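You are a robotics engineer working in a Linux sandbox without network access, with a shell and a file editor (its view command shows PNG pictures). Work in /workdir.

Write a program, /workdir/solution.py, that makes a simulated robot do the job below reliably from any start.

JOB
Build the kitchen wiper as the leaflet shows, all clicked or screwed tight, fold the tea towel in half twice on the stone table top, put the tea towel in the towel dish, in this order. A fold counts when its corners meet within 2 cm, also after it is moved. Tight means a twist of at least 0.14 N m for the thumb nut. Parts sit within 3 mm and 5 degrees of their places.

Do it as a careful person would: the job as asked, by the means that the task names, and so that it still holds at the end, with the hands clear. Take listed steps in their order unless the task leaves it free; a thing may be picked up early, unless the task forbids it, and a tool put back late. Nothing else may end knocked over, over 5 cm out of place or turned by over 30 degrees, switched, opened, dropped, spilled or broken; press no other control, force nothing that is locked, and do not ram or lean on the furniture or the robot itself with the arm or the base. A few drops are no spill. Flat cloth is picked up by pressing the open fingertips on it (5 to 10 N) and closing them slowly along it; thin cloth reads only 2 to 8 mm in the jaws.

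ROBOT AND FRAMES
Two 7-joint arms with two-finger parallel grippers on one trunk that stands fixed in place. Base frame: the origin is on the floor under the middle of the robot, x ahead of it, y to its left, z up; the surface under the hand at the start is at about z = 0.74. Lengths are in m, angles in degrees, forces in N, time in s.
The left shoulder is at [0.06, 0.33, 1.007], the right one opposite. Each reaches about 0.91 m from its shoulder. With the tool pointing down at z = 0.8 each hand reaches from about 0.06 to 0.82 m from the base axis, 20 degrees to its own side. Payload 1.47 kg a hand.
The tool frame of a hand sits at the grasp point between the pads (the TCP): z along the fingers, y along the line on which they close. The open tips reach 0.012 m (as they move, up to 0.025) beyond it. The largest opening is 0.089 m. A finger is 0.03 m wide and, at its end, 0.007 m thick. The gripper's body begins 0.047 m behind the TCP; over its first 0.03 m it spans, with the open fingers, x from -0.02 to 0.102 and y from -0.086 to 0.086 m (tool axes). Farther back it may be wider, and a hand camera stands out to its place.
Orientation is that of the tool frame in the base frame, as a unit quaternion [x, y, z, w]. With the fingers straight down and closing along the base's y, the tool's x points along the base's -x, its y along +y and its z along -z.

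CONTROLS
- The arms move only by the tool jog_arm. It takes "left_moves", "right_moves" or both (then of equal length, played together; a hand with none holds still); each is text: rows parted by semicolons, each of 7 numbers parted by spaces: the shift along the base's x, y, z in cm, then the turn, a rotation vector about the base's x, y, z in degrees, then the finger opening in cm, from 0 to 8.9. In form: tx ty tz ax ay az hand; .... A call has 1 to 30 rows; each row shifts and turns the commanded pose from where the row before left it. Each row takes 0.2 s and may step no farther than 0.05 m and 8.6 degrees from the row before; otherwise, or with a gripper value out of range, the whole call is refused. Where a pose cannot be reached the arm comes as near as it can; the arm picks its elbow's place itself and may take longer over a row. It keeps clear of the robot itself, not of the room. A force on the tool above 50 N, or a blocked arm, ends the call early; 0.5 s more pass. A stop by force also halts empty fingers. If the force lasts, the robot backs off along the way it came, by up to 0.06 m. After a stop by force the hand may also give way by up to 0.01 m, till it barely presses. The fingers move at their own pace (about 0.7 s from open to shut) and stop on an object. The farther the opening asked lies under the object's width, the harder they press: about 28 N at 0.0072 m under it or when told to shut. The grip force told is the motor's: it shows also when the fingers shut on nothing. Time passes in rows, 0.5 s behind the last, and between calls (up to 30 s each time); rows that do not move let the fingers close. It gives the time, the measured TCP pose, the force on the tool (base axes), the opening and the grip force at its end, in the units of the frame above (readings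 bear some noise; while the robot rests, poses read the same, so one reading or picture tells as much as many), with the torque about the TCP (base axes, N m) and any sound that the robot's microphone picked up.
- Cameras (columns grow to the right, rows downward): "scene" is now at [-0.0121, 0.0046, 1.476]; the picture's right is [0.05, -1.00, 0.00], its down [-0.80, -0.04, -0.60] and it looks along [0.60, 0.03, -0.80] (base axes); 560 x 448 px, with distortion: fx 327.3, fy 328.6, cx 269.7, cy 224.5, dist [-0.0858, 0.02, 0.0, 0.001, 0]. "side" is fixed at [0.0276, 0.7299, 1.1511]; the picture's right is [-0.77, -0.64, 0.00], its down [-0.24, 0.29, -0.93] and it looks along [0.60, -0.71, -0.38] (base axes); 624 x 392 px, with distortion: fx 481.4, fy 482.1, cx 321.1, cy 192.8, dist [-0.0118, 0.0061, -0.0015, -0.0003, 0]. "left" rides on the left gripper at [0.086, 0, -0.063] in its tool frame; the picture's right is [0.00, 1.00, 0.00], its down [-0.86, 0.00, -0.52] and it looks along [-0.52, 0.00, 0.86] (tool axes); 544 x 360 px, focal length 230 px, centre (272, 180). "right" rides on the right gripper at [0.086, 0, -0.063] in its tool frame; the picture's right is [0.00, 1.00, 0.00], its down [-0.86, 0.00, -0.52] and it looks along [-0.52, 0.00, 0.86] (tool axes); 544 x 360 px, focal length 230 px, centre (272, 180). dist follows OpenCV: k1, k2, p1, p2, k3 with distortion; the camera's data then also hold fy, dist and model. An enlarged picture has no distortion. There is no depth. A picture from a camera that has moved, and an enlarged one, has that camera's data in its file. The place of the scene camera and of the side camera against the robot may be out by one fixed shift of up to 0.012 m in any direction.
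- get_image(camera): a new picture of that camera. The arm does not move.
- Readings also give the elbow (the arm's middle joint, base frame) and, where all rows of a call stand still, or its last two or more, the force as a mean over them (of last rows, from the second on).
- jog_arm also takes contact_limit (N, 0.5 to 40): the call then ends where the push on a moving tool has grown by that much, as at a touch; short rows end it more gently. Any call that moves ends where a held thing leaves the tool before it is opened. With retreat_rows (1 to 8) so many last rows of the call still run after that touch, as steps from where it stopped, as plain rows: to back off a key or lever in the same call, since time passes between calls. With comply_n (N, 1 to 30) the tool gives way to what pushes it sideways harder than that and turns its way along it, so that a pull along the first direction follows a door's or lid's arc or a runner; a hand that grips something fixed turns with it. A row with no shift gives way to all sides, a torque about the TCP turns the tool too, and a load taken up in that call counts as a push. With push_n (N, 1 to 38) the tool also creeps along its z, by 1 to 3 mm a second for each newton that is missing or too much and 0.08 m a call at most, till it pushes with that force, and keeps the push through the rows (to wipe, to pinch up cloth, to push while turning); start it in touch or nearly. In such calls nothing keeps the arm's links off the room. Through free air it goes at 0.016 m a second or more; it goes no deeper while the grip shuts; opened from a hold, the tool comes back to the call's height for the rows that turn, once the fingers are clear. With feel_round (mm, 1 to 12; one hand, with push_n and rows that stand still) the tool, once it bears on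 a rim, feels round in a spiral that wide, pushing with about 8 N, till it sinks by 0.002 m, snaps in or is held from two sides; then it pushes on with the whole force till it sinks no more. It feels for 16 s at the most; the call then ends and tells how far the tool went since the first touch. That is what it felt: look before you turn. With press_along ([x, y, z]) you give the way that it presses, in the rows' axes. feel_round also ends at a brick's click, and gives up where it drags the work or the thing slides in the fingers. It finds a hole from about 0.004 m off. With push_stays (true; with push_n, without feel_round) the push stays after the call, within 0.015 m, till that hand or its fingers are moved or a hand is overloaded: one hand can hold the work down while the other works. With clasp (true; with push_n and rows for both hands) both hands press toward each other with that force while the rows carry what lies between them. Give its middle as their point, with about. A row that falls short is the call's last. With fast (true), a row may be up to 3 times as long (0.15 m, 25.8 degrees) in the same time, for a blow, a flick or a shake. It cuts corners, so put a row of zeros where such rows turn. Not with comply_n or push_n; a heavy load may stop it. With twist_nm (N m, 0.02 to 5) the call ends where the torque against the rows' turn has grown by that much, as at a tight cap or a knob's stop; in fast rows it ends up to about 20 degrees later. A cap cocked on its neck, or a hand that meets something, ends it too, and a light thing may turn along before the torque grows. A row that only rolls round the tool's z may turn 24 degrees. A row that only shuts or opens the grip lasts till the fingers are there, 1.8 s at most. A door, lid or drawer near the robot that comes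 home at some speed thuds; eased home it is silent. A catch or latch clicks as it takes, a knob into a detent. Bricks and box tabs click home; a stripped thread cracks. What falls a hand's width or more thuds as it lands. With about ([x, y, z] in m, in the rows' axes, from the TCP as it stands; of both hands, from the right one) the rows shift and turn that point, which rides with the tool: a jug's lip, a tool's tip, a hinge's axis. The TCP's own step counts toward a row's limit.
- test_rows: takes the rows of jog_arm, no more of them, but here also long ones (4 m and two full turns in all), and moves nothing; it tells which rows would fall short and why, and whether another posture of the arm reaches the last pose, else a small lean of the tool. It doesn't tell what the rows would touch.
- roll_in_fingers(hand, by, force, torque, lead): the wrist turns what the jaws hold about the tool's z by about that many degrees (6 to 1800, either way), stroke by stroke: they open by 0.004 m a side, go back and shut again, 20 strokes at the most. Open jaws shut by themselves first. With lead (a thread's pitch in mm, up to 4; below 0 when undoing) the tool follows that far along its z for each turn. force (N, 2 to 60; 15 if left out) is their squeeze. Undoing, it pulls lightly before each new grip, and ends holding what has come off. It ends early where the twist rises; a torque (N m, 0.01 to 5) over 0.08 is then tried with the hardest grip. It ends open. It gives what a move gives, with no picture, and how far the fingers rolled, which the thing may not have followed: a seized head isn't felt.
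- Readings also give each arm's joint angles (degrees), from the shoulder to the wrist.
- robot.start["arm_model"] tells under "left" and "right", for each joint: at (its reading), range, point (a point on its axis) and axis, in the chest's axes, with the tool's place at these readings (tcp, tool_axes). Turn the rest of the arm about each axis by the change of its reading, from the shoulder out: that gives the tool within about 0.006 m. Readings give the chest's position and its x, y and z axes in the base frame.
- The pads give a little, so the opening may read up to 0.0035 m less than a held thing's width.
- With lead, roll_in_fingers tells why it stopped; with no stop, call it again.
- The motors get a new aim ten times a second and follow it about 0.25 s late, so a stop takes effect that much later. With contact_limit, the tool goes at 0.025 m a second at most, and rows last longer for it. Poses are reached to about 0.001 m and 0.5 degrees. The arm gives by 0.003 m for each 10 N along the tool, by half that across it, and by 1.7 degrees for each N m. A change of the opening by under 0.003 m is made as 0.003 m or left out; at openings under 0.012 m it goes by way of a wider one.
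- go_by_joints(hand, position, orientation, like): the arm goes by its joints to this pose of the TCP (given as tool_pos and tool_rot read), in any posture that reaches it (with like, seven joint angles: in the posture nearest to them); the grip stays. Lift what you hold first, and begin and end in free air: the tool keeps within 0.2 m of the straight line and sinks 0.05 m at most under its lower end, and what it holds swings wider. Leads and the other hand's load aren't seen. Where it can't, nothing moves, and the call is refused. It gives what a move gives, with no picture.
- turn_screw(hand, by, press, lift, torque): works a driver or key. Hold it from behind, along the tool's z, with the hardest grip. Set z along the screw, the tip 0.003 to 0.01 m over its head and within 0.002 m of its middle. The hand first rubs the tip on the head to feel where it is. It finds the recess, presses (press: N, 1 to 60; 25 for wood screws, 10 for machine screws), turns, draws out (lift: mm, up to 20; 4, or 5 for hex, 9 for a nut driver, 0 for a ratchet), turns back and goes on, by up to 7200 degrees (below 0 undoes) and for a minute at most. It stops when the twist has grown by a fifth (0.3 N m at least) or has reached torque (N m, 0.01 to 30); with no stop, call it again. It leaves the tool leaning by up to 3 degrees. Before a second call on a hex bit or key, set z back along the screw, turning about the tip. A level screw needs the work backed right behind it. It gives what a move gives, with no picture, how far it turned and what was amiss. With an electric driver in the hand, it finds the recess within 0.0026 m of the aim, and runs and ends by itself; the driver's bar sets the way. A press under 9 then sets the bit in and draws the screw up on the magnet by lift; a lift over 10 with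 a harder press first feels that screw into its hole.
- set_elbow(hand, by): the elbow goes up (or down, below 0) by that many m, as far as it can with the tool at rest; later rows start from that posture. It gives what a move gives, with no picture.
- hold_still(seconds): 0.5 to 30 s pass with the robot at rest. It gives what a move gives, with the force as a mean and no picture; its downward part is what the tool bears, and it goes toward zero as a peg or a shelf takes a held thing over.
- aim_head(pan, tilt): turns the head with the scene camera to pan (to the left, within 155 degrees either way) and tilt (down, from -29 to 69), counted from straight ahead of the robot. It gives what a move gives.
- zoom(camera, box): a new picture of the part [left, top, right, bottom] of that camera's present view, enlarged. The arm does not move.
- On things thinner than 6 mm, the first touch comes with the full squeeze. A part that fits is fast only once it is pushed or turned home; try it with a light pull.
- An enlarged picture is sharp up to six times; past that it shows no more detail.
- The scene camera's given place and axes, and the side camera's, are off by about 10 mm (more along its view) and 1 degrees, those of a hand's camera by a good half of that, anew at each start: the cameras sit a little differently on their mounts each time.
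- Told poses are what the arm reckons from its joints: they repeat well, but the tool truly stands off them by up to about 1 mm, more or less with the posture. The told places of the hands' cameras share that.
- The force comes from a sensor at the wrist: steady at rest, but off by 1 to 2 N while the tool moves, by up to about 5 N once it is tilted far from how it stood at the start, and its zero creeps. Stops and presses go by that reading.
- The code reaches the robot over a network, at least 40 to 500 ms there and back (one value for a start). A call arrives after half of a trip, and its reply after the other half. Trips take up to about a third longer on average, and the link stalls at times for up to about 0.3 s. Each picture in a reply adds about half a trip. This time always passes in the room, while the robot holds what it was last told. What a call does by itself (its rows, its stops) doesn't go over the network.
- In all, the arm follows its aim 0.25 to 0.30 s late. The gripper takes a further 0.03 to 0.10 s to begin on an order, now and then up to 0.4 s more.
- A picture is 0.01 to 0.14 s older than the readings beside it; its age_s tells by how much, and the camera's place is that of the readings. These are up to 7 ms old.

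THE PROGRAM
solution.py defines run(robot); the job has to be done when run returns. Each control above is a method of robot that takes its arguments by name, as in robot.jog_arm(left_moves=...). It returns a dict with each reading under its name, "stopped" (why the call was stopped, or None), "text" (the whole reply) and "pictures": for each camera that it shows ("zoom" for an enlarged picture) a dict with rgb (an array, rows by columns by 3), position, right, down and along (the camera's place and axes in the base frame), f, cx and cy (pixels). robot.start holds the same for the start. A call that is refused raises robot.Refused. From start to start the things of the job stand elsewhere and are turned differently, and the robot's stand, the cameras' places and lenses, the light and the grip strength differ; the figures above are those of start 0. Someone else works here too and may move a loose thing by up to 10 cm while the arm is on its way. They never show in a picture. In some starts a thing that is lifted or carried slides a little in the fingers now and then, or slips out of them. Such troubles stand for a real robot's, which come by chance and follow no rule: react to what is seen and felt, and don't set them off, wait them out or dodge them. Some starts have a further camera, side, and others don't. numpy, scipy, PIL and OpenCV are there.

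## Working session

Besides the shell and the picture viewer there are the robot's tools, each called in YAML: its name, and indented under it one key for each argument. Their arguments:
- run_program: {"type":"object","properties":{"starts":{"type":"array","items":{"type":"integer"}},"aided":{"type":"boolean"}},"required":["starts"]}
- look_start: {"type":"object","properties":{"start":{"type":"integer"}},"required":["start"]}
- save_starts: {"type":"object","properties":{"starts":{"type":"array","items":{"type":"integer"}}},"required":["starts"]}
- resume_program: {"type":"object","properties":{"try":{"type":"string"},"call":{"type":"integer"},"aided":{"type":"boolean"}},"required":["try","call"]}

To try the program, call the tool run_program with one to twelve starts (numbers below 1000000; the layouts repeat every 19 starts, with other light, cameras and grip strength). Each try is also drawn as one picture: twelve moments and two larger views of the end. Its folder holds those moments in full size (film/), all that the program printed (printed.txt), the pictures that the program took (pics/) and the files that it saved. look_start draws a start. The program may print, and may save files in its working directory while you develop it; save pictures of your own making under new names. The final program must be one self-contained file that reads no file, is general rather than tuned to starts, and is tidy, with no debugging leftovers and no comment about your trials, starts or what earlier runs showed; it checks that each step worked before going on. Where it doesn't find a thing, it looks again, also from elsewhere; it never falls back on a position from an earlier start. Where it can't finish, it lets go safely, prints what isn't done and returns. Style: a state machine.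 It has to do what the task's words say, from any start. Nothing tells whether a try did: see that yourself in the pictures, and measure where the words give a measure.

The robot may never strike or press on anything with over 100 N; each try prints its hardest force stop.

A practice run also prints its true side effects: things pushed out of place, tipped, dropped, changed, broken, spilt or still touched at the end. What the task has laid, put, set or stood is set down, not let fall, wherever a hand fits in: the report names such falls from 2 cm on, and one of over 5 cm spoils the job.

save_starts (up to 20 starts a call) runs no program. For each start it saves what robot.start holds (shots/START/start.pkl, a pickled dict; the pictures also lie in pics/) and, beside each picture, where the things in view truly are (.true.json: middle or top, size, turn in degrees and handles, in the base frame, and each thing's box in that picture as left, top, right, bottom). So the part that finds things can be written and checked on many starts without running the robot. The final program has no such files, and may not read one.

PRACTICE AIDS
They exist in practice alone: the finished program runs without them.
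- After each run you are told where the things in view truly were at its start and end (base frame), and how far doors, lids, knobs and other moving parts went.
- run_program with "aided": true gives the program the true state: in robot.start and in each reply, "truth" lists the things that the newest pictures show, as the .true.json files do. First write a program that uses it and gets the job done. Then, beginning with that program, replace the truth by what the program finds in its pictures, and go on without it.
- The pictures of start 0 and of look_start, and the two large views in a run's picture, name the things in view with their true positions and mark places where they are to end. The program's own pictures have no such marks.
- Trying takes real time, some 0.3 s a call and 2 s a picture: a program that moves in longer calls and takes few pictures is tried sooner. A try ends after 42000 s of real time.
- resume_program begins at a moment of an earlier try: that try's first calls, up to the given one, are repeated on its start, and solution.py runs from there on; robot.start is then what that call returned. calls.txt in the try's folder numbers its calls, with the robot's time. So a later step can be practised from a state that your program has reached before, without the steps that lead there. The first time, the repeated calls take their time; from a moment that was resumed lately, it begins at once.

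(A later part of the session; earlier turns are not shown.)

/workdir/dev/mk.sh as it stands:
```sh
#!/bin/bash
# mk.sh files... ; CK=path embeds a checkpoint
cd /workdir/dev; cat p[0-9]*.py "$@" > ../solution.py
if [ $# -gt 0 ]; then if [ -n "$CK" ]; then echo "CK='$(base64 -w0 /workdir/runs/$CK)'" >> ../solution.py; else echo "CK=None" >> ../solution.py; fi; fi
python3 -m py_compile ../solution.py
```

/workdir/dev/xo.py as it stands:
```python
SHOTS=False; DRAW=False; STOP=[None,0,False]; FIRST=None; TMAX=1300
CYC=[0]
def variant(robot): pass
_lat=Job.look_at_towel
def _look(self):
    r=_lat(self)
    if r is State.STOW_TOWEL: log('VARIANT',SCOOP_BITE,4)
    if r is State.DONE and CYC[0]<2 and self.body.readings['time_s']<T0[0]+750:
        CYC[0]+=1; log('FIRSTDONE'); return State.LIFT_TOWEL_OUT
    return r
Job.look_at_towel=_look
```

```bash
cd /workdir/dev; time python3 t_fake.py 2>&1 | tail -15; ./mk.sh xdev.py xj.py xo.py
```

```text
  lay [0.55  0.12  0.747] 75 28 tried 0
  uneven 0.0 [-0.662  0.698 -3.5  ]
  tow [ 0.5614 -0.1552  0.741 ] [ 0.6194 -0.1398  0.741 ] 13.907531618882814 0.029 0.0
  lay [ 0.475 -0.     0.747] -180 10 tried 0
  uneven 0.0 [-0.8872 -0.3672  0.5   ]
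  uneven 0.0 [-0.9026  0.3251  0.5   ]
  span 0.318 0.31
  lay [ 0.475 -0.     0.747] -180 10 tried 0
  uneven 0.0 [-0.8892 -0.3693  0.5   ]
  uneven 0.0 [-1.1102 -0.4592  0.5   ]
the right hand did not pinch up the towel
  haul [ 0.55  -0.1    0.754] 0 170 270 120 tilt 0
  uneven 0.0 [-0.8422 -0.8585  0.5   ]
  haul [ 0.5927 -0.5082  0.758 ] -4 -100 -94 122 tilt 0
127
real	0m5.072s
user	0m5.342s
sys	0m0.060s
```

run_program:
  starts: [76,77,79,80,82,85,87,88,89,90,93,94]
  aided: true

```text
start 76: the program ran to its end; ended at 2093 s after 1243 calls; force stops 0; side effects: none; picture: runs/070_start76/film.png
truly, at the start (base frame, m): wiper head middle [0.528, 0.066, 0.757], turned -94.0 degrees; rubber strip middle [0.434, 0.007, 0.746], turned -94.0 degrees; clamp bar middle [0.619, 0.106, 0.744], turned -87.0 degrees; wiper handle middle [0.509, 0.285, 0.754], turned -90.0 degrees; black button middle [0.369, 0.381, 0.745], turned -173.0 degrees; black button middle [0.664, 0.275, 0.745], turned 106.0 degrees; black button middle [0.707, 0.175, 0.745], turned 51.0 degrees; black button middle [0.523, 0.363, 0.745], turned 169.0 degrees; thumb nut middle [0.752, 0.057, 0.746], turned -149.0 degrees; thumb nut middle [0.64, 0.366, 0.746], turned -103.0 degrees; grip pad middle [0.424, 0.201, 0.745], turned 94.0 degrees; grip pad middle [0.356, 0.295, 0.745], turned 170.0 degrees; hanging eyelet middle [0.541, 0.407, 0.749], turned 43.0 degrees; tea towel middle [0.564, -0.167, 0.753], its own corners [[0.527, -0.095, 0.741], [0.486, -0.145, 0.741], [0.627, -0.311, 0.741], [0.654, -0.108, 0.741]], 36% lying open; stone table top top [0.69, -0.05, 0.74], turned -90.0 degrees; towel dish top [0.526, -0.503, 0.744], turned -99.0 degrees
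truly, at the end (base frame, m): wiper head middle [0.475, 0.386, 0.757], turned -1.0 degrees; rubber strip middle [0.475, 0.381, 0.753], turned -1.0 degrees; clamp bar middle [0.475, 0.386, 0.755], turned -1.0 degrees; wiper handle middle [0.474, 0.479, 0.755], turned 0.0 degrees; black button middle [0.407, 0.387, 0.765], turned -64.0 degrees; black button middle [0.367, 0.388, 0.765], turned -135.0 degrees; black button middle [0.583, 0.384, 0.765], turned 160.0 degrees; black button middle [0.543, 0.385, 0.765], turned -103.0 degrees; thumb nut middle [0.499, 0.385, 0.77], turned -26.0 degrees; thumb nut middle [0.451, 0.386, 0.77], turned 10.0 degrees; grip pad middle [0.474, 0.523, 0.769], turned -156.0 degrees; grip pad middle [0.474, 0.487, 0.769], turned -154.0 degrees; hanging eyelet middle [0.474, 0.572, 0.756], turned 127.0 degrees; tea towel middle [0.518, 0.001, 0.742], its own corners [[0.39, -0.179, 0.741], [0.644, -0.175, 0.741], [0.645, 0.179, 0.742], [0.405, 0.167, 0.748]], 100% lying open; stone table top top [0.69, -0.05, 0.74], turned -90.0 degrees; towel dish top [0.526, -0.503, 0.744], turned -99.0 degrees
Setback in SPREAD_TOWEL: the left hand lost the towel.
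TMAX
Not done: the first fold, the second fold, putting the tea towel in its dish.

start 77: the program ran to its end; ended at 2114 s after 1326 calls; force stops 0; side effects: none; picture: runs/070_start77/film.png
truly, at the start (base frame, m): wiper head middle [0.579, 0.058, 0.757], turned -89.0 degrees; rubber strip middle [0.491, 0.081, 0.746], turned -91.0 degrees; clamp bar middle [0.764, 0.085, 0.744], turned 93.0 degrees; wiper handle middle [0.609, 0.285, 0.754], turned -90.0 degrees; black button middle [0.568, 0.351, 0.745], turned 80.0 degrees; black button middle [0.687, 0.19, 0.745], turned -49.0 degrees; black button middle [0.67, 0.437, 0.745], turned 49.0 degrees; black button middle [0.529, 0.427, 0.745], turned -136.0 degrees; thumb nut middle [0.712, -0.081, 0.746], turned -93.0 degrees; thumb nut middle [0.577, 0.416, 0.746], turned -127.0 degrees; grip pad middle [0.761, 0.407, 0.745], turned -36.0 degrees; grip pad middle [0.67, 0.031, 0.745], turned -132.0 degrees; hanging eyelet middle [0.652, 0.11, 0.749], turned -34.0 degrees; tea towel middle [0.695, -0.185, 0.755], its own corners [[0.647, -0.084, 0.741], [0.615, -0.155, 0.741], [0.759, -0.336, 0.741], [0.816, -0.157, 0.741]], 41% lying open; stone table top top [0.79, -0.05, 0.74], turned -90.0 degrees; towel dish top [0.683, -0.497, 0.744], turned -88.0 degrees
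truly, at the end (base frame, m): wiper head middle [0.592, 0.55, 0.757], turned -1.0 degrees; rubber strip middle [0.592, 0.555, 0.753], turned 179.0 degrees; clamp bar middle [0.593, 0.551, 0.755], turned 179.0 degrees; wiper handle middle [0.592, 0.456, 0.755], turned -180.0 degrees; black button middle [0.524, 0.552, 0.765], turned 149.0 degrees; black button middle [0.66, 0.549, 0.765], turned 20.0 degrees; black button middle [0.484, 0.553, 0.765], turned 110.0 degrees; black button middle [0.7, 0.548, 0.765], turned -103.0 degrees; thumb nut middle [0.568, 0.551, 0.77], turned -79.0 degrees; thumb nut middle [0.616, 0.55, 0.77], turned -146.0 degrees; grip pad middle [0.592, 0.412, 0.769], turned -55.0 degrees; grip pad middle [0.592, 0.448, 0.769], turned 126.0 degrees; hanging eyelet middle [0.592, 0.364, 0.756], turned -89.0 degrees; tea towel middle [0.609, -0.005, 0.742], its own corners [[0.486, -0.186, 0.742], [0.739, -0.166, 0.741], [0.734, 0.175, 0.741], [0.481, 0.169, 0.741]], 98% lying open; stone table top top [0.79, -0.05, 0.74], turned -90.0 degrees; towel dish top [0.683, -0.497, 0.744], turned -88.0 degrees
TMAX
Not done: the first fold, the second fold, putting the tea towel in its dish.

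start 79: the program ran to its end; ended at 2265 s after 1443 calls; force stops 0; side effects: none; picture: runs/070_start79/film.png
truly, at the start (base frame, m): wiper head middle [0.421, 0.115, 0.757], turned -90.0 degrees; rubber strip middle [0.361, 0.15, 0.746], turned -90.0 degrees; clamp bar middle [0.574, 0.152, 0.744], turned -82.0 degrees; wiper handle middle [0.456, 0.377, 0.754], turned -86.0 degrees; black button middle [0.368, 0.477, 0.745], turned 75.0 degrees; black button middle [0.509, 0.242, 0.745], turned -174.0 degrees; black button middle [0.687, 0.379, 0.745], turned 129.0 degrees; black button middle [0.308, 0.106, 0.745], turned 1.0 degrees; thumb nut middle [0.638, 0.428, 0.746], turned 131.0 degrees; thumb nut middle [0.637, 0.216, 0.746], turned -91.0 degrees; grip pad middle [0.708, 0.172, 0.745], turned 66.0 degrees; grip pad middle [0.476, 0.072, 0.745], turned 89.0 degrees; hanging eyelet middle [0.56, 0.54, 0.749], turned -153.0 degrees; tea towel middle [0.55, -0.116, 0.755], its own corners [[0.525, -0.025, 0.741], [0.486, -0.098, 0.741], [0.62, -0.236, 0.741], [0.649, -0.071, 0.741]], 37% lying open; stone table top top [0.64, 0.0, 0.74], turned -90.0 degrees; towel dish top [0.527, -0.444, 0.744], turned -98.0 degrees
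truly, at the end (base frame, m): wiper head middle [0.546, 0.476, 0.757], turned -45.0 degrees; rubber strip middle [0.544, 0.473, 0.753], turned -45.0 degrees; clamp bar middle [0.546, 0.476, 0.755], turned -45.0 degrees; wiper handle middle [0.612, 0.541, 0.755], turned -45.0 degrees; black button middle [0.47, 0.553, 0.765], turned 81.0 degrees; black button middle [0.594, 0.428, 0.765], turned -149.0 degrees; black button middle [0.623, 0.399, 0.765], turned 133.0 degrees; black button middle [0.498, 0.524, 0.765], turned 67.0 degrees; thumb nut middle [0.563, 0.459, 0.77], turned 134.0 degrees; thumb nut middle [0.529, 0.493, 0.77], turned -52.0 degrees; grip pad middle [0.644, 0.573, 0.769], turned 44.0 degrees; grip pad middle [0.618, 0.547, 0.769], turned 133.0 degrees; hanging eyelet middle [0.678, 0.607, 0.756], turned -162.0 degrees; tea towel middle [0.563, 0.02, 0.747], its own corners [[0.43, -0.062, 0.745], [0.626, -0.139, 0.741], [0.514, 0.167, 0.743], [0.663, 0.155, 0.741]], 52% lying open; stone table top top [0.64, 0.0, 0.74], turned -90.0 degrees
Setback in TAKE_PART: no hand can get at the rubber strip.
Setback in FIT_PART: the black button does not sit well in the fingers.
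Setback in FIT_PART: the grip pad does not go on.
Setback in FIT_PART: the grip pad does not sit well in the fingers.
TMAX
Not done: the first fold, the second fold, putting the tea towel in its dish.

start 80: the program ran to its end; ended at 2206 s after 1227 calls; force stops 0; side effects: none; picture: runs/070_start80/film.png
truly, at the start (base frame, m): wiper head middle [0.558, 0.114, 0.757], turned -83.0 degrees; rubber strip middle [0.426, 0.118, 0.746], turned -89.0 degrees; clamp bar middle [0.715, 0.243, 0.744], turned 83.0 degrees; wiper handle middle [0.553, 0.381, 0.754], turned -79.0 degrees; black button middle [0.571, 0.474, 0.745], turned 122.0 degrees; black button middle [0.578, 0.556, 0.745], turned 140.0 degrees; black button middle [0.473, 0.282, 0.745], turned -49.0 degrees; black button middle [0.816, 0.242, 0.745], turned 91.0 degrees; thumb nut middle [0.778, 0.163, 0.746], turned 134.0 degrees; thumb nut middle [0.641, 0.158, 0.746], turned -105.0 degrees; grip pad middle [0.721, 0.058, 0.745], turned 46.0 degrees; grip pad middle [0.641, -0.015, 0.745], turned 100.0 degrees; hanging eyelet middle [0.531, 0.555, 0.749], turned 177.0 degrees; tea towel middle [0.654, -0.125, 0.755], its own corners [[0.601, -0.039, 0.741], [0.57, -0.086, 0.741], [0.709, -0.267, 0.741], [0.703, -0.141, 0.759]], 38% lying open; stone table top top [0.74, 0.0, 0.74], turned -90.0 degrees; towel dish top [0.697, -0.456, 0.744], turned -106.0 degrees
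truly, at the end (base frame, m): wiper head middle [0.663, 0.43, 0.757], turned -15.0 degrees; rubber strip middle [0.661, 0.426, 0.753], turned -15.0 degrees; clamp bar middle [0.662, 0.43, 0.755], turned 165.0 degrees; wiper handle middle [0.687, 0.521, 0.755], turned -15.0 degrees; black button middle [0.728, 0.412, 0.765], turned 117.0 degrees; black button middle [0.558, 0.459, 0.765], turned 135.0 degrees; black button middle [0.597, 0.448, 0.765], turned -26.0 degrees; black button middle [0.767, 0.402, 0.765], turned 106.0 degrees; thumb nut middle [0.686, 0.424, 0.77], turned 142.0 degrees; thumb nut middle [0.639, 0.436, 0.77], turned -77.0 degrees; grip pad middle [0.689, 0.529, 0.769], turned 91.0 degrees; grip pad middle [0.698, 0.563, 0.769], turned 156.0 degrees; hanging eyelet middle [0.71, 0.61, 0.756], turned -177.0 degrees; tea towel middle [0.532, 0.134, 0.741], its own corners [[0.564, -0.081, 0.741], [0.724, 0.095, 0.741], [0.495, 0.346, 0.741], [0.355, 0.17, 0.709]], 96% lying open; stone table top top [0.74, 0.0, 0.74], turned -90.0 degrees; towel dish top [0.697, -0.456, 0.744], turned -106.0 degrees
Setback in SHIFT_PART: the fingers missed the rubber strip.
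TMAX
Not done: the first fold, the second fold, putting the tea towel in its dish.

start 82: the program ran to its end; ended at 1650 s after 1056 calls; force stops 0; side effects: none; picture: runs/070_start82/film.png
truly, at the start (base frame, m): wiper head middle [0.381, 0.098, 0.757], turned 94.0 degrees; rubber strip middle [0.311, 0.15, 0.746], turned -90.0 degrees; clamp bar middle [0.536, 0.048, 0.744], turned 89.0 degrees; wiper handle middle [0.462, 0.379, 0.754], turned -92.0 degrees; black button middle [0.578, 0.269, 0.745], turned -177.0 degrees; black button middle [0.315, 0.471, 0.745], turned 37.0 degrees; black button middle [0.312, 0.308, 0.745], turned 93.0 degrees; black button middle [0.659, 0.348, 0.745], turned -73.0 degrees; thumb nut middle [0.661, 0.491, 0.746], turned 47.0 degrees; thumb nut middle [0.298, 0.386, 0.746], turned -62.0 degrees; grip pad middle [0.251, 0.221, 0.745], turned -22.0 degrees; grip pad middle [0.521, 0.231, 0.745], turned 87.0 degrees; hanging eyelet middle [0.622, 0.299, 0.749], turned 33.0 degrees; tea towel middle [0.495, -0.135, 0.755], its own corners [[0.447, -0.034, 0.741], [0.415, -0.105, 0.741], [0.559, -0.286, 0.741], [0.616, -0.106, 0.741]], 41% lying open; stone table top top [0.59, 0.0, 0.74], turned -90.0 degrees; towel dish top [0.483, -0.445, 0.744], turned -84.0 degrees
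truly, at the end (base frame, m): wiper head middle [0.388, 0.431, 0.757], turned 165.0 degrees; rubber strip middle [0.387, 0.427, 0.753], turned -15.0 degrees; clamp bar middle [0.388, 0.431, 0.755], turned 165.0 degrees; wiper handle middle [0.412, 0.521, 0.755], turned -14.0 degrees; black button middle [0.454, 0.413, 0.765], turned -142.0 degrees; black button middle [0.493, 0.403, 0.765], turned 32.0 degrees; black button middle [0.323, 0.448, 0.765], turned 148.0 degrees; black button middle [0.284, 0.459, 0.765], turned -43.0 degrees; thumb nut middle [0.411, 0.425, 0.77], turned 8.0 degrees; thumb nut middle [0.365, 0.437, 0.77], turned -32.0 degrees; grip pad middle [0.422, 0.564, 0.769], turned 54.0 degrees; grip pad middle [0.414, 0.529, 0.769], turned 144.0 degrees; hanging eyelet middle [0.434, 0.611, 0.756], turned 87.0 degrees; tea towel middle [0.477, -0.442, 0.748], its own corners [[0.391, -0.384, 0.753], [0.389, -0.385, 0.753], [0.394, -0.384, 0.746], [0.395, -0.383, 0.745]], 27% lying open; stone table top top [0.59, 0.0, 0.74], turned -90.0 degrees; towel dish top [0.483, -0.445, 0.744], turned -84.0 degrees
The wiper is built, and the folded tea towel lies in its dish.

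start 85: the program ran to its end; ended at 2277 s after 1286 calls; force stops 0; side effects: none; picture: runs/070_start85/film.png
truly, at the start (base frame, m): wiper head middle [0.526, -0.05, 0.757], turned -93.0 degrees; rubber strip middle [0.461, 0.0, 0.746], turned -90.0 degrees; clamp bar middle [0.763, -0.115, 0.744], turned 22.0 degrees; wiper handle middle [0.519, 0.289, 0.754], turned 19.0 degrees; black button middle [0.421, 0.147, 0.745], turned 153.0 degrees; black button middle [0.415, 0.192, 0.745], turned 102.0 degrees; black button middle [0.601, -0.056, 0.745], turned 106.0 degrees; black button middle [0.637, 0.082, 0.745], turned -97.0 degrees; thumb nut middle [0.741, 0.029, 0.746], turned 137.0 degrees; thumb nut middle [0.398, 0.056, 0.746], turned -14.0 degrees; grip pad middle [0.701, 0.248, 0.745], turned 154.0 degrees; grip pad middle [0.641, -0.011, 0.745], turned 147.0 degrees; hanging eyelet middle [0.761, 0.23, 0.749], turned 116.0 degrees; tea towel middle [0.645, -0.285, 0.755], its own corners [[0.597, -0.184, 0.741], [0.565, -0.255, 0.741], [0.709, -0.436, 0.741], [0.766, -0.256, 0.741]], 41% lying open; stone table top top [0.74, -0.15, 0.74], turned -90.0 degrees; towel dish top [0.63, -0.602, 0.744], turned -74.0 degrees
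truly, at the end (base frame, m): wiper head middle [0.539, 0.371, 0.757], turned -91.0 degrees; rubber strip middle [0.535, 0.371, 0.753], turned -90.0 degrees; clamp bar middle [0.539, 0.371, 0.755], turned 89.0 degrees; wiper handle middle [0.633, 0.37, 0.755], turned -90.0 degrees; black button middle [0.539, 0.303, 0.765], turned 171.0 degrees; black button middle [0.54, 0.439, 0.765], turned -179.0 degrees; black button middle [0.538, 0.263, 0.765], turned 124.0 degrees; black button middle [0.54, 0.479, 0.765], turned -58.0 degrees; thumb nut middle [0.539, 0.347, 0.77], turned 158.0 degrees; thumb nut middle [0.539, 0.395, 0.77], turned 27.0 degrees; grip pad middle [0.641, 0.37, 0.769], turned 178.0 degrees; grip pad middle [0.677, 0.37, 0.769], turned 168.0 degrees; hanging eyelet middle [0.725, 0.37, 0.756], turned -178.0 degrees; tea towel middle [0.508, 0.022, 0.751], its own corners [[0.344, 0.039, 0.705], [0.451, 0.143, 0.741], [0.532, 0.033, 0.741], [0.545, -0.144, 0.741]], 55% lying open; stone table top top [0.74, -0.15, 0.74], turned -90.0 degrees; towel dish top [0.63, -0.602, 0.744], turned -74.0 degrees
Setback in TAKE_PART: the fingers missed the grip pad.
Setback in STOW_TOWEL: the fingers did not catch the four layers of the towel evenly.
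Setback in SPREAD_TOWEL: the left hand lost the towel.
TMAX
Not done: the first fold, the second fold, putting the tea towel in its dish.

start 87: the program ran to its end; ended at 995 s after 577 calls; force stops 0; side effects: none; picture: runs/070_start87/film.png
truly, at the start (base frame, m): wiper head middle [0.376, 0.017, 0.757], turned -92.0 degrees; rubber strip middle [0.296, 0.163, 0.746], turned -101.0 degrees; clamp bar middle [0.604, 0.166, 0.744], turned -65.0 degrees; wiper handle middle [0.409, 0.383, 0.754], turned -101.0 degrees; black button middle [0.472, 0.532, 0.745], turned -167.0 degrees; black button middle [0.414, 0.467, 0.745], turned -115.0 degrees; black button middle [0.511, 0.061, 0.745], turned -73.0 degrees; black button middle [0.492, 0.16, 0.745], turned -23.0 degrees; thumb nut middle [0.636, 0.345, 0.746], turned -17.0 degrees; thumb nut middle [0.599, 0.395, 0.746], turned 157.0 degrees; grip pad middle [0.46, -0.01, 0.745], turned -85.0 degrees; grip pad middle [0.466, 0.115, 0.745], turned -112.0 degrees; hanging eyelet middle [0.39, 0.168, 0.749], turned 163.0 degrees; tea towel middle [0.507, -0.131, 0.755], its own corners [[0.47, -0.039, 0.741], [0.431, -0.129, 0.744], [0.569, -0.274, 0.741], [0.628, -0.093, 0.741]], 38% lying open; stone table top top [0.59, 0.0, 0.74], turned -90.0 degrees; towel dish top [0.476, -0.46, 0.744], turned -110.0 degrees
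truly, at the end (base frame, m): wiper head middle [0.402, 0.07, 0.757], turned -21.0 degrees; rubber strip middle [0.403, 0.074, 0.753], turned 160.0 degrees; clamp bar middle [0.401, 0.071, 0.755], turned -20.0 degrees; wiper handle middle [0.372, -0.019, 0.755], turned 162.0 degrees; black button middle [0.3, 0.108, 0.765], turned -147.0 degrees; black button middle [0.503, 0.032, 0.765], turned -115.0 degrees; black button middle [0.465, 0.047, 0.765], turned -7.0 degrees; black button middle [0.338, 0.094, 0.765], turned 37.0 degrees; thumb nut middle [0.424, 0.062, 0.77], turned -41.0 degrees; thumb nut middle [0.374, 0.067, 0.774], turned 25.0 degrees; grip pad middle [0.46, -0.01, 0.745], turned -85.0 degrees; grip pad middle [0.466, 0.115, 0.745], turned -112.0 degrees; hanging eyelet middle [0.39, 0.168, 0.749], turned 163.0 degrees; tea towel middle [0.507, -0.131, 0.755], its own corners [[0.47, -0.039, 0.741], [0.431, -0.129, 0.744], [0.569, -0.274, 0.741], [0.628, -0.093, 0.741]], 38% lying open; stone table top top [0.59, 0.0, 0.74], turned -90.0 degrees; towel dish top [0.476, -0.46, 0.744], turned -110.0 degrees
Setback in SCREW_PART: the thumb nut is not between the fingers.
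Setback in TAKE_PART: the thumb nut is no longer where it was.
Setback in FIND_ON_WORK: a thumb nut is missing.
Setback in FIND_ON_WORK: a thumb nut is missing.
Setback in FIND_ON_WORK: a thumb nut is missing.
Setback in FIND_ON_WORK: a thumb nut is missing.
Setback in FIND_ON_WORK: a thumb nut is missing.
Not done: fitting the thumb nut, fitting the grip pad, fitting the grip pad, fitting the hanging eyelet, the first fold, the second fold, putting the tea towel in its dish.

start 88: the program ran to its end; ended at 2269 s after 1432 calls; force stops 0; side effects: none; picture: runs/070_start88/film.png
truly, at the start (base frame, m): wiper head middle [0.472, -0.028, 0.757], turned -91.0 degrees; rubber strip middle [0.385, -0.005, 0.746], turned -87.0 degrees; clamp bar middle [0.578, 0.091, 0.744], turned -97.0 degrees; wiper handle middle [0.505, 0.287, 0.754], turned -87.0 degrees; black button middle [0.535, 0.357, 0.745], turned 157.0 degrees; black button middle [0.457, 0.438, 0.745], turned 96.0 degrees; black button middle [0.365, 0.194, 0.745], turned -179.0 degrees; black button middle [0.441, 0.4, 0.745], turned 10.0 degrees; thumb nut middle [0.765, 0.315, 0.746], turned -172.0 degrees; thumb nut middle [0.54, 0.397, 0.746], turned -106.0 degrees; grip pad middle [0.667, 0.0, 0.745], turned 113.0 degrees; grip pad middle [0.731, 0.224, 0.745], turned -150.0 degrees; hanging eyelet middle [0.665, 0.274, 0.749], turned 126.0 degrees; tea towel middle [0.583, -0.149, 0.756], its own corners [[0.557, -0.076, 0.741], [0.534, -0.114, 0.769], [0.641, -0.301, 0.741], [0.683, -0.105, 0.741]], 37% lying open; stone table top top [0.69, -0.05, 0.74], turned -90.0 degrees; towel dish top [0.555, -0.493, 0.744], turned -86.0 degrees
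truly, at the end (base frame, m): wiper head middle [0.476, 0.384, 0.757], turned 0.0 degrees; rubber strip middle [0.476, 0.38, 0.753], turned 0.0 degrees; clamp bar middle [0.476, 0.384, 0.755], turned 0.0 degrees; wiper handle middle [0.477, 0.478, 0.755], turned 0.0 degrees; black button middle [0.544, 0.384, 0.765], turned -163.0 degrees; black button middle [0.584, 0.384, 0.765], turned 116.0 degrees; black button middle [0.408, 0.384, 0.765], turned -99.0 degrees; black button middle [0.368, 0.383, 0.765], turned 60.0 degrees; thumb nut middle [0.5, 0.384, 0.77], turned -108.0 degrees; thumb nut middle [0.452, 0.384, 0.77], turned -68.0 degrees; grip pad middle [0.477, 0.522, 0.769], turned -166.0 degrees; grip pad middle [0.477, 0.486, 0.769], turned -99.0 degrees; hanging eyelet middle [0.477, 0.57, 0.756], turned -174.0 degrees; tea towel middle [0.565, -0.013, 0.742], its own corners [[0.458, 0.165, 0.741], [0.647, 0.159, 0.747], [0.655, -0.185, 0.741], [0.462, -0.191, 0.741]], 76% lying open; stone table top top [0.69, -0.05, 0.74], turned -90.0 degrees
Setback in SURVEY: the views of the hand camera do not agree.
Setback in SURVEY: the views of the hand camera do not agree.
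Setback in SURVEY: the views of the hand camera do not agree.
Setback in SURVEY: the views of the hand camera do not agree.
TMAX
Not done: the first fold, the second fold, putting the tea towel in its dish.

start 89: the program ran to its end; ended at 386 s after 181 calls; force stops 0; side effects: none; picture: runs/070_start89/film.png
truly, at the start (base frame, m): wiper head middle [0.536, 0.095, 0.757], turned -95.0 degrees; rubber strip middle [0.454, 0.058, 0.746], turned -91.0 degrees; clamp bar middle [0.7, 0.147, 0.744], turned -168.0 degrees; wiper handle middle [0.557, 0.32, 0.754], turned -83.0 degrees; black button middle [0.418, 0.393, 0.745], turned 112.0 degrees; black button middle [0.73, 0.373, 0.745], turned -111.0 degrees; black button middle [0.416, 0.357, 0.745], turned -175.0 degrees; black button middle [0.621, 0.501, 0.745], turned 100.0 degrees; thumb nut middle [0.573, 0.426, 0.746], turned 149.0 degrees; thumb nut middle [0.737, 0.291, 0.746], turned 125.0 degrees; grip pad middle [0.412, 0.311, 0.745], turned 80.0 degrees; grip pad middle [0.816, 0.255, 0.745], turned 139.0 degrees; hanging eyelet middle [0.638, 0.042, 0.749], turned -109.0 degrees; tea towel middle [0.63, -0.157, 0.754], its own corners [[0.586, -0.056, 0.741], [0.545, -0.115, 0.741], [0.702, -0.298, 0.741], [0.687, -0.162, 0.767]], 40% lying open; stone table top top [0.74, -0.05, 0.74], turned -90.0 degrees; towel dish top [0.592, -0.456, 0.744], turned -92.0 degrees
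truly, at the end (base frame, m): wiper head middle [0.537, 0.094, 0.757], turned -95.0 degrees; rubber strip middle [0.467, 0.054, 0.75], turned -68.0 degrees; clamp bar middle [0.7, 0.147, 0.744], turned -168.0 degrees; wiper handle middle [0.557, 0.32, 0.754], turned -83.0 degrees; black button middle [0.418, 0.393, 0.745], turned 112.0 degrees; black button middle [0.73, 0.373, 0.745], turned -111.0 degrees; black button middle [0.416, 0.357, 0.745], turned -175.0 degrees; black button middle [0.621, 0.501, 0.745], turned 100.0 degrees; thumb nut middle [0.573, 0.426, 0.746], turned 149.0 degrees; thumb nut middle [0.737, 0.291, 0.746], turned 125.0 degrees; grip pad middle [0.412, 0.311, 0.745], turned 80.0 degrees; grip pad middle [0.816, 0.255, 0.745], turned 139.0 degrees; hanging eyelet middle [0.638, 0.042, 0.749], turned -109.0 degrees; tea towel middle [0.63, -0.157, 0.754], its own corners [[0.586, -0.056, 0.741], [0.545, -0.115, 0.741], [0.702, -0.298, 0.741], [0.687, -0.162, 0.767]], 40% lying open; stone table top top [0.74, -0.05, 0.74], turned -90.0 degrees; towel dish top [0.592, -0.456, 0.744], turned -92.0 degrees
Setback in FIT_PART: the rubber strip slipped out of the fingers.
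Setback in TAKE_PART: the fingers met something on their way to the rubber strip.
Setback in TAKE_PART: the fingers met something on their way to the rubber strip.
Setback in TAKE_PART: the fingers met something on their way to the rubber strip.
Setback in TAKE_PART: the fingers met something on their way to the rubber strip.
Setback in TAKE_PART: the fingers met something on their way to the rubber strip.
Setback in TAKE_PART: the fingers met something on their way to the rubber strip.
Not done: fitting the rubber strip, fitting the clamp bar, fitting the black button, fitting the black button, fitting the black button, fitting the black button, fitting the wiper handle, fitting the thumb nut, fitting the thumb nut, fitting the grip pad, fitting the grip pad, fitting the hanging eyelet, the first fold, the second fold, putting the tea towel in its dish.

start 90: the program ran to its end; ended at 1616 s after 959 calls; force stops 0; side effects: none; picture: runs/070_start90/film.png
truly, at the start (base frame, m): wiper head middle [0.782, 0.277, 0.757], turned -88.0 degrees; rubber strip middle [0.465, 0.025, 0.746], turned 105.0 degrees; clamp bar middle [0.723, 0.192, 0.744], turned -90.0 degrees; wiper handle middle [0.591, 0.414, 0.754], turned -81.0 degrees; black button middle [0.625, 0.271, 0.745], turned 41.0 degrees; black button middle [0.422, 0.289, 0.745], turned 121.0 degrees; black button middle [0.679, 0.501, 0.745], turned -62.0 degrees; black button middle [0.666, 0.099, 0.745], turned -141.0 degrees; thumb nut middle [0.569, 0.546, 0.746], turned 12.0 degrees; thumb nut middle [0.63, 0.199, 0.746], turned -63.0 degrees; grip pad middle [0.525, 0.201, 0.745], turned -157.0 degrees; grip pad middle [0.575, 0.278, 0.745], turned -162.0 degrees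; hanging eyelet middle [0.51, 0.271, 0.749], turned -108.0 degrees; tea towel middle [0.645, -0.085, 0.755], its own corners [[0.597, 0.016, 0.741], [0.565, -0.055, 0.741], [0.709, -0.236, 0.741], [0.766, -0.057, 0.741]], 41% lying open; stone table top top [0.74, 0.05, 0.74], turned -90.0 degrees; towel dish top [0.616, -0.408, 0.744], turned -95.0 degrees
truly, at the end (base frame, m): wiper head middle [0.543, 0.55, 0.757], turned -60.0 degrees; rubber strip middle [0.539, 0.549, 0.753], turned -60.0 degrees; clamp bar middle [0.543, 0.55, 0.755], turned -60.0 degrees; wiper handle middle [0.623, 0.598, 0.755], turned -60.0 degrees; black button middle [0.577, 0.491, 0.765], turned 80.0 degrees; black button middle [0.509, 0.609, 0.765], turned -119.0 degrees; black button middle [0.49, 0.644, 0.765], turned -22.0 degrees; black button middle [0.596, 0.456, 0.765], turned -92.0 degrees; thumb nut middle [0.531, 0.571, 0.77], turned 39.0 degrees; thumb nut middle [0.555, 0.529, 0.77], turned -36.0 degrees; grip pad middle [0.661, 0.62, 0.769], turned -116.0 degrees; grip pad middle [0.63, 0.602, 0.769], turned -131.0 degrees; hanging eyelet middle [0.703, 0.644, 0.756], turned -76.0 degrees; tea towel middle [0.613, -0.408, 0.749], its own corners [[0.534, -0.341, 0.753], [0.528, -0.353, 0.75], [0.532, -0.343, 0.751], [0.537, -0.344, 0.745]], 26% lying open; stone table top top [0.74, 0.05, 0.74], turned -90.0 degrees; towel dish top [0.616, -0.408, 0.744], turned -95.0 degrees
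The wiper is built, and the folded tea towel lies in its dish.

start 93: the program ran to its end; ended at 2184 s after 1352 calls; force stops 0; side effects: none; picture: runs/070_start93/film.png
truly, at the start (base frame, m): wiper head middle [0.533, 0.084, 0.757], turned -95.0 degrees; rubber strip middle [0.441, 0.094, 0.746], turned -89.0 degrees; clamp bar middle [0.703, 0.062, 0.744], turned -114.0 degrees; wiper handle middle [0.553, 0.305, 0.754], turned -82.0 degrees; black button middle [0.712, 0.372, 0.745], turned -157.0 degrees; black button middle [0.762, 0.218, 0.745], turned 35.0 degrees; black button middle [0.821, 0.209, 0.745], turned 80.0 degrees; black button middle [0.826, 0.156, 0.745], turned 148.0 degrees; thumb nut middle [0.822, 0.274, 0.746], turned -89.0 degrees; thumb nut middle [0.413, 0.293, 0.746], turned 79.0 degrees; grip pad middle [0.398, 0.244, 0.745], turned -171.0 degrees; grip pad middle [0.864, -0.004, 0.745], turned 90.0 degrees; hanging eyelet middle [0.718, 0.208, 0.749], turned -105.0 degrees; tea towel middle [0.623, -0.177, 0.756], its own corners [[0.587, -0.095, 0.741], [0.547, -0.157, 0.755], [0.71, -0.285, 0.741], [0.751, -0.141, 0.741]], 36% lying open; stone table top top [0.74, -0.05, 0.74], turned -90.0 degrees; towel dish top [0.659, -0.486, 0.744], turned -77.0 degrees
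truly, at the end (base frame, m): wiper head middle [0.691, 0.385, 0.757], turned 180.0 degrees; rubber strip middle [0.691, 0.381, 0.753], turned 0.0 degrees; clamp bar middle [0.69, 0.385, 0.755], turned 179.0 degrees; wiper handle middle [0.691, 0.478, 0.755], turned 0.0 degrees; black button middle [0.759, 0.384, 0.765], turned 93.0 degrees; black button middle [0.623, 0.385, 0.765], turned -75.0 degrees; black button middle [0.799, 0.384, 0.765], turned -13.0 degrees; black button middle [0.583, 0.386, 0.765], turned 48.0 degrees; thumb nut middle [0.715, 0.385, 0.77], turned -95.0 degrees; thumb nut middle [0.667, 0.385, 0.77], turned 53.0 degrees; grip pad middle [0.691, 0.487, 0.769], turned 179.0 degrees; grip pad middle [0.69, 0.523, 0.769], turned 90.0 degrees; hanging eyelet middle [0.69, 0.571, 0.756], turned -118.0 degrees; tea towel middle [0.556, 0.003, 0.741], its own corners [[0.428, -0.176, 0.741], [0.682, -0.174, 0.741], [0.682, 0.181, 0.741], [0.444, 0.165, 0.754]], 100% lying open; stone table top top [0.74, -0.05, 0.74], turned -90.0 degrees; towel dish top [0.659, -0.486, 0.744], turned -77.0 degrees
Setback in LAY_PART_DOWN: the thumb nut slipped out of the fingers.
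TMAX
Not done: the first fold, the second fold, putting the tea towel in its dish.

start 94: the program ran to its end; ended at 1972 s after 1271 calls; force stops 0; side effects: none; picture: runs/070_start94/film.png
truly, at the start (base frame, m): wiper head middle [0.462, 0.137, 0.757], turned -94.0 degrees; rubber strip middle [0.362, 0.084, 0.746], turned -98.0 degrees; clamp bar middle [0.626, 0.127, 0.744], turned -95.0 degrees; wiper handle middle [0.365, 0.358, 0.754], turned 83.0 degrees; black button middle [0.534, 0.505, 0.745], turned -64.0 degrees; black button middle [0.322, 0.524, 0.745], turned -104.0 degrees; black button middle [0.703, 0.374, 0.745], turned -15.0 degrees; black button middle [0.705, 0.239, 0.745], turned -72.0 degrees; thumb nut middle [0.45, 0.553, 0.746], turned -97.0 degrees; thumb nut middle [0.445, 0.444, 0.746], turned 38.0 degrees; grip pad middle [0.376, 0.277, 0.745], turned -169.0 degrees; grip pad middle [0.69, 0.176, 0.745], turned -177.0 degrees; hanging eyelet middle [0.7, 0.306, 0.749], turned -42.0 degrees; tea towel middle [0.559, -0.119, 0.754], its own corners [[0.511, -0.022, 0.741], [0.471, -0.084, 0.741], [0.634, -0.244, 0.742], [0.639, -0.157, 0.769]], 41% lying open; stone table top top [0.64, 0.0, 0.74], turned -90.0 degrees; towel dish top [0.569, -0.433, 0.744], turned -93.0 degrees
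truly, at the end (base frame, m): wiper head middle [0.473, 0.476, 0.757], turned -44.0 degrees; rubber strip middle [0.47, 0.473, 0.753], turned -44.0 degrees; clamp bar middle [0.473, 0.476, 0.755], turned -44.0 degrees; wiper handle middle [0.54, 0.542, 0.755], turned -45.0 degrees; black button middle [0.396, 0.551, 0.765], turned -48.0 degrees; black button middle [0.551, 0.401, 0.765], turned -128.0 degrees; black button middle [0.522, 0.429, 0.765], turned -39.0 degrees; black button middle [0.424, 0.523, 0.765], turned 44.0 degrees; thumb nut middle [0.491, 0.46, 0.77], turned -110.0 degrees; thumb nut middle [0.456, 0.493, 0.77], turned 56.0 degrees; grip pad middle [0.571, 0.574, 0.769], turned -134.0 degrees; grip pad middle [0.545, 0.548, 0.769], turned 178.0 degrees; hanging eyelet middle [0.605, 0.608, 0.756], turned -60.0 degrees; tea towel middle [0.565, -0.433, 0.748], its own corners [[0.482, -0.371, 0.748], [0.487, -0.368, 0.748], [0.479, -0.374, 0.754], [0.478, -0.375, 0.753]], 27% lying open; stone table top top [0.64, 0.0, 0.74], turned -90.0 degrees; towel dish top [0.569, -0.433, 0.744], turned -93.0 degrees
Setback in LOOK_AT_TOWEL: go_by_joints was refused: it found no way there; nothing moved.
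The wiper is built, and the folded tea towel lies in its dish.
```

```bash
cd /workdir/dev; cat cyc.py; python3 cyc.py 070
```

```text
import glob,re,sys,collections,numpy as np
R=collections.defaultdict(list)
for d in sorted(glob.glob(f'/workdir/runs/{sys.argv[1]}_start*')):
    out=[];last=None;v=None;cur={}
    for l in open(d+'/log.txt'):
        if l.startswith('VARIANT'): v=tuple(l.split()[1:])
        m=re.match(r'STATE (spread|smooth|fold_l|fold_c|even|stow|lift|tow)',l)
        if m:
            st=m[1]; cur={}
            if st not in('even',): out.append({'spread':'S','smooth':'m','fold_l':'F1','fold_c':'F2','stow':'STOW','lift':'LIFT','tow':'T'}[st])
        if l.startswith('SETBACK') and out: out.append('!')
        if l.startswith('FIRSTDONE'): out.append('DONE')
        if l.startswith('SCOOP'): cur['sc']=l[6:].strip()
        m=re.match(r'LAY (\w+) max (\d+).*\] (0\.\d+) ',l)
        if m:
            cur[m[1]]=int(m[2]); cur['w']=float(m[3])
            if m[1]=='landed':
                if st in('even','stow'): R[v].append((last,cur)); out.append('%s/%s:%d'%(v[0][3:],v[1][0],cur['landed']))
                else: out.append('[%d]'%cur['landed'])
                last=cur['landed']
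    print(d[-2:],' '.join(out))
for v,a in sorted(R.items()):
    g=[(l,c) for l,c in a if l<=17]
    print(v,len(g),'landed',sorted(c['landed'] for l,c in g),'w',np.round(np.percentile([c['w']*1000 for l,c in g],[0,50,100]),1))
    print('     from bad:',[(l,c['landed']) for l,c in a if l>17], '| scoop',[c['sc'] for l,c in g[:3]])
76 S S m m F1 F2 [10] STOW 26/4:9 DONE LIFT S ! S S S S S S S S S S S m S S m S S S
77 S S S S m m m m F1 F2 [12] STOW 26/4:12 DONE LIFT S S S S S S S S S m S m S m S S m S S m S m m T S m
79 S S m S m m F1 F2 [7] STOW 26/4:10 DONE LIFT S S S S S S S S S S S S S S S S S S
80 S S S m S S S S m m m F1 F2 [8] STOW 26/4:8 DONE LIFT S S S S S S S m S m m S S m
82 S S S m m F1 F2 [7] LIFT S S S S S S m m m F1 F2 [10] STOW 26/4:10
85 S S S m m S S S m F1 F2 [13] STOW ! STOW 26/4:37 LIFT S S S S S S S ! m m m F1 F2 [18] LIFT S S
87 
88 S S m F1 F2 [9] STOW 26/4:10 DONE LIFT S S S S S S S S m m m m F1 F2 [23] LIFT S S S S S S S
89 
90 S S S m S m S S m S m m m m m m F1 F2 [9] STOW 26/4:14
93 S S S m m m F1 F2 [31] STOW 26/4:7 DONE LIFT S S S S S S S S S S S S m S S S S S m S m S S S S
94 S S S S m m m m m F1 ! F2 [10] STOW 26/4:10 DONE LIFT S S S S S S S S S S m m m m F1 F2 [10] STOW 26/4:12
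('0.026', '4') 10 landed [8, 9, 10, 10, 10, 10, 12, 12, 14, 37] w [4.  4.4 4.8]Traceback (most recent call last):
  File "/workdir/dev/cyc.py", line 25, in <module>
    print('     from bad:',[(l,c['landed']) for l,c in a if l>17], '| scoop',[c['sc'] for l,c in g[:3]])
                                                                              ~^^^^^^
KeyError: 'sc'
```

```bash
cd /workdir/runs; grep -n -B22 -A3 "SETBACK the thumb nut is not between" 070_start87/log.txt | cut -c1-220; grep -n -A75 "SETBACK the thumb nut is not between" 070_start87/log.txt | grep -v "zoom\|jog_" | cut -c1-220; grep -n -A8 "STATE find_on_work" 070_start87/log.txt | head -24 | cut -c1-200
```

```text
497-339 t546.3 jog_ l 1  [0.3771 0.0687 0.7955] y-99.3 l0.3 F [0.2 1.2 0.1] Tz -0.01 g 0.0175 27.6 J12/27 
498-340 t547.2 jog_ l 1  [0.3771 0.0687 0.7954] y-99.4 l0.4 F [-2.1  3.4 15. ] Tz -0.01 g 0.0175 27.9 J12/27 
499-341 t552.7 jog_ l 16 {'twist_nm': 0.19} [0.376  0.0671 0.7948] y-139.4 l0.3 F [-3.8 -0.9 12.6] Tz 0.07 g 0.0175 28.0 J8/31 
500-342 t554.4 jog_ l 1  [0.377  0.0687 0.7957] y-139.7 l0.3 F [-0.4  1.  -1.8] Tz -0.02 g 0.0175 28.1 J8/31 
501-343 t556.2 jog_ l 1  [0.3771 0.0687 0.7957] y-139.7 l0.3 F [-0.3  0.8  0. ] Tz -0.03 g 0.0297 0.1 J8/31 
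502-344 t557.2 jog_ l 1  [0.377  0.0687 0.7957] y-139.7 l0.3 F [ 0.   0.9 -0.1] Tz -0.03 g 0.0297 0.1 J8/31 
503-345 t558.0 jog_ l 1  [0.377  0.0687 0.7957] y-139.7 l0.3 F [-0.1  1.   0.1] Tz -0.03 g 0.0297 0.2 J8/31 
504-346 t563.7 jog_ l 1  [0.3771 0.0686 0.7958] y-139.6 l0.4 F [-0.3  1.1  0.4] Tz -0.02 g 0.0175 27.8 J8/31 
505-347 t564.6 jog_ l 1  [0.3771 0.0686 0.7957] y-139.6 l0.5 F [-2.4  3.4 15.2] Tz 0.01 g 0.0175 28.1 J8/31 
506-348 t570.1 jog_ l 16 {'twist_nm': 0.19} [0.3758 0.069  0.7945] y-179.3 l0.3 F [-5.2  4.4 17.1] Tz 0.04 g 0.0175 27.8 J4/35 
507-349 t571.0 jog_ l 1  [0.3769 0.0689 0.7951] y-179.7 l0.2 F [-0.7  1.1 -0.6] Tz -0.03 g 0.0175 27.8 J4/35 
508-350 t572.1 jog_ l 1  [0.3771 0.0688 0.7953] y-179.5 l0.2 F [-0.2  0.8  0.1] Tz -0.02 g 0.0297 0.1 J4/35 
509-351 t573.0 jog_ l 1  [0.377  0.0689 0.7951] y-179.5 l0.2 F [0.  1.1 0.3] Tz -0.02 g 0.0297 0.1 J4/35 
510-352 t574.7 jog_ l 5  [0.3766 0.0691 0.7957] y-77.5 l0.2 F [-0.1  1.   0.1] Tz -0.03 g 0.0297 0.0 J16/23 
511-353 t575.8 jog_ l 1  [0.377  0.0689 0.7959] y-77.7 l0.3 F [0.2 0.6 0.4] Tz -0.02 g 0.0227 28.7 J16/23 
512-354 t576.7 jog_ l 1  [0.3771 0.0689 0.7959] y-77.7 l0.2 F [-2.   2.3 10.7] Tz -0.04 g 0.0227 27.9 J16/23 
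513-355 t578.2 jog_ l 13 {'twist_nm': 0.08} [0.3747 0.0689 0.7941] y-143.0 l0.2 F [0.7 1.2 0.6] Tz -0.06 g 0.0173 28.0 J5/34 stopped in row 4 (left hand): the torque grew by the amount asked; the commanded pose is now th
514-356 t579.1 jog_ l 1  [0.3764 0.0689 0.7939] y-143.2 l0.2 F [-0.3  0.6 -2.4] Tz -0.03 g 0.0173 27.9 J5/34 
515-357 t580.2 jog_ l 1  [0.3762 0.069  0.795 ] y-143.2 l0.2 F [-0.1  1.2  0. ] Tz -0.03 g 0.03 0.0 J5/34 
516-358 t581.1 jog_ l 1  [0.3761 0.069  0.7949] y-143.2 l0.2 F [-0.2  1.   0.1] Tz -0.03 g 0.03 0.0 J5/34 
517-359 t582.0 jog_ l 1  [0.3761 0.069  0.7949] y-143.2 l0.2 F [0. 1. 0.] Tz -0.03 g 0.03 0.0 J5/34 
518-360 t587.6 jog_ l 1  [0.3761 0.069  0.7949] y-143.2 l0.1 F [-0.3  1.2  0.1] Tz -0.04 g 0.0167 27.6 J5/34 
519:SETBACK the thumb nut is not between the fingers
520-CHECKPOINT 360 recover
521-STATE recover 8 
522-361 t588.7 jog_ l 7 {'contact_limit': 4} [0.376  0.0691 0.7949] y-143.2 l0.1 F [-0.5  1.1  0.4] Tz -0.03 g 0.0167 27.8 J5/34 stopped in row 2 (left hand): TOUCH
519:SETBACK the thumb nut is not between the fingers
520-CHECKPOINT 360 recover
521-STATE recover 8 
555-   thumb nut [0.35   0.0433 0.74  ] -5.0 0.88 [([0.374, 0.067, 0.774], 25.0, 90)]
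556-   grip pad [0.4664 0.114  0.74  ] 0.4 1.0 [([0.466, 0.115, 0.745], -112.0, 0)]
557-   grip pad [ 0.4603 -0.0103  0.74  ] 1.4 0.96 [([0.46, -0.01, 0.745], -85.0, 0)]
558-   hanging eyelet [0.3894 0.1681 0.74  ] -1.0 1.0 [([0.39, 0.168, 0.749], 163.0, 0)]
559-   wiper [0.4025 0.069  0.74  ] 160.9 0.0 []
560-CHECKPOINT 393 plan
561-STATE plan 8 
562-site 0.0 [0.4025 0.069  0.74  ] 161 from [0.4025 0.069  0.74  ] 161
563-STATE take_part 8 thumb nut
567-  follow 0.57 6 0.27 [ 6.0907 16.5566  0.    ] [ 0.   0.  -0.9]
571-SETBACK the thumb nut is no longer where it was
572-CHECKPOINT 399 recover
573-STATE recover 8 
609:STATE find_on_work 8 
610-431 t725.0 jog_ r 12  [ 0.3595 -0.4503  1.0491] y100.0 l0.2 F [-0.3 -0.2  0.1] Tz 0.0 g 0.0888 0.0 J-8/-11 
611-432 t728.0 jog_ l 12  [0.3775 0.0751 0.8297] y161.4 l0.3 F [0.  1.1 0.1] Tz -0.03 g 0.04 0.1 J43/-4 
612-433 zoom left [42, 0, 484, 293]
613-  follow 0.96 1 0.96 [1.1805 2.294  0.    ] [ 0.   0.  -1.9]
614-434 zoom left [210, 171, 319, 243]
615-  follow 0.63 6 0.6 [-49.0862  12.0163 -68.0116] [0. 0. 0.]
616-SETBACK a thumb nut is missing
617-CHECKPOINT 434 recover
--
655:STATE find_on_work 8 
656-467 t792.8 jog_ r 12  [ 0.3594 -0.4496  1.0505] y100.1 l0.2 F [-0.3 -0.1 -0.1] Tz 0.0 g 0.0888 0.1 J-4/-14 
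657-468 t795.9 jog_ l 12  [0.3782 0.0747 0.8298] y161.4 l0.2 F [-0.2  1.2 -0.1] Tz -0.04 g 0.0397 0.0 J-16/55 
658-469 zoom left [42, 0, 486, 293]
659-  follow 0.96 1 0.96 [1.1257 2.4392 0.    ] [ 0.   0.  -1.9]
660-470 zoom left [211, 172, 319, 243]
661-  follow 0.57 6 0.56 [-49.9457  12.6491 -68.9657] [0. 0. 0.]
662-SETBACK a thumb nut is missing
663-CHECKPOINT 470 recover
--
702:STATE find_on_work 8 
703-504 t860.2 jog_ r 12  [ 0.3591 -0.4498  1.0499] y99.8 l0.2 F [-0.1  0.  -0.3] Tz 0.0 g 0.0888 0.0 J-1/-16 
704-505 t863.3 jog_ l 12  [0.378  0.0752 0.8294] y161.4 l0.4 F [-0.5  1.2  0.2] Tz -0.03 g 0.0405 0.0 J21/18 
705-506 zoom left [41, 0, 485, 294]
```

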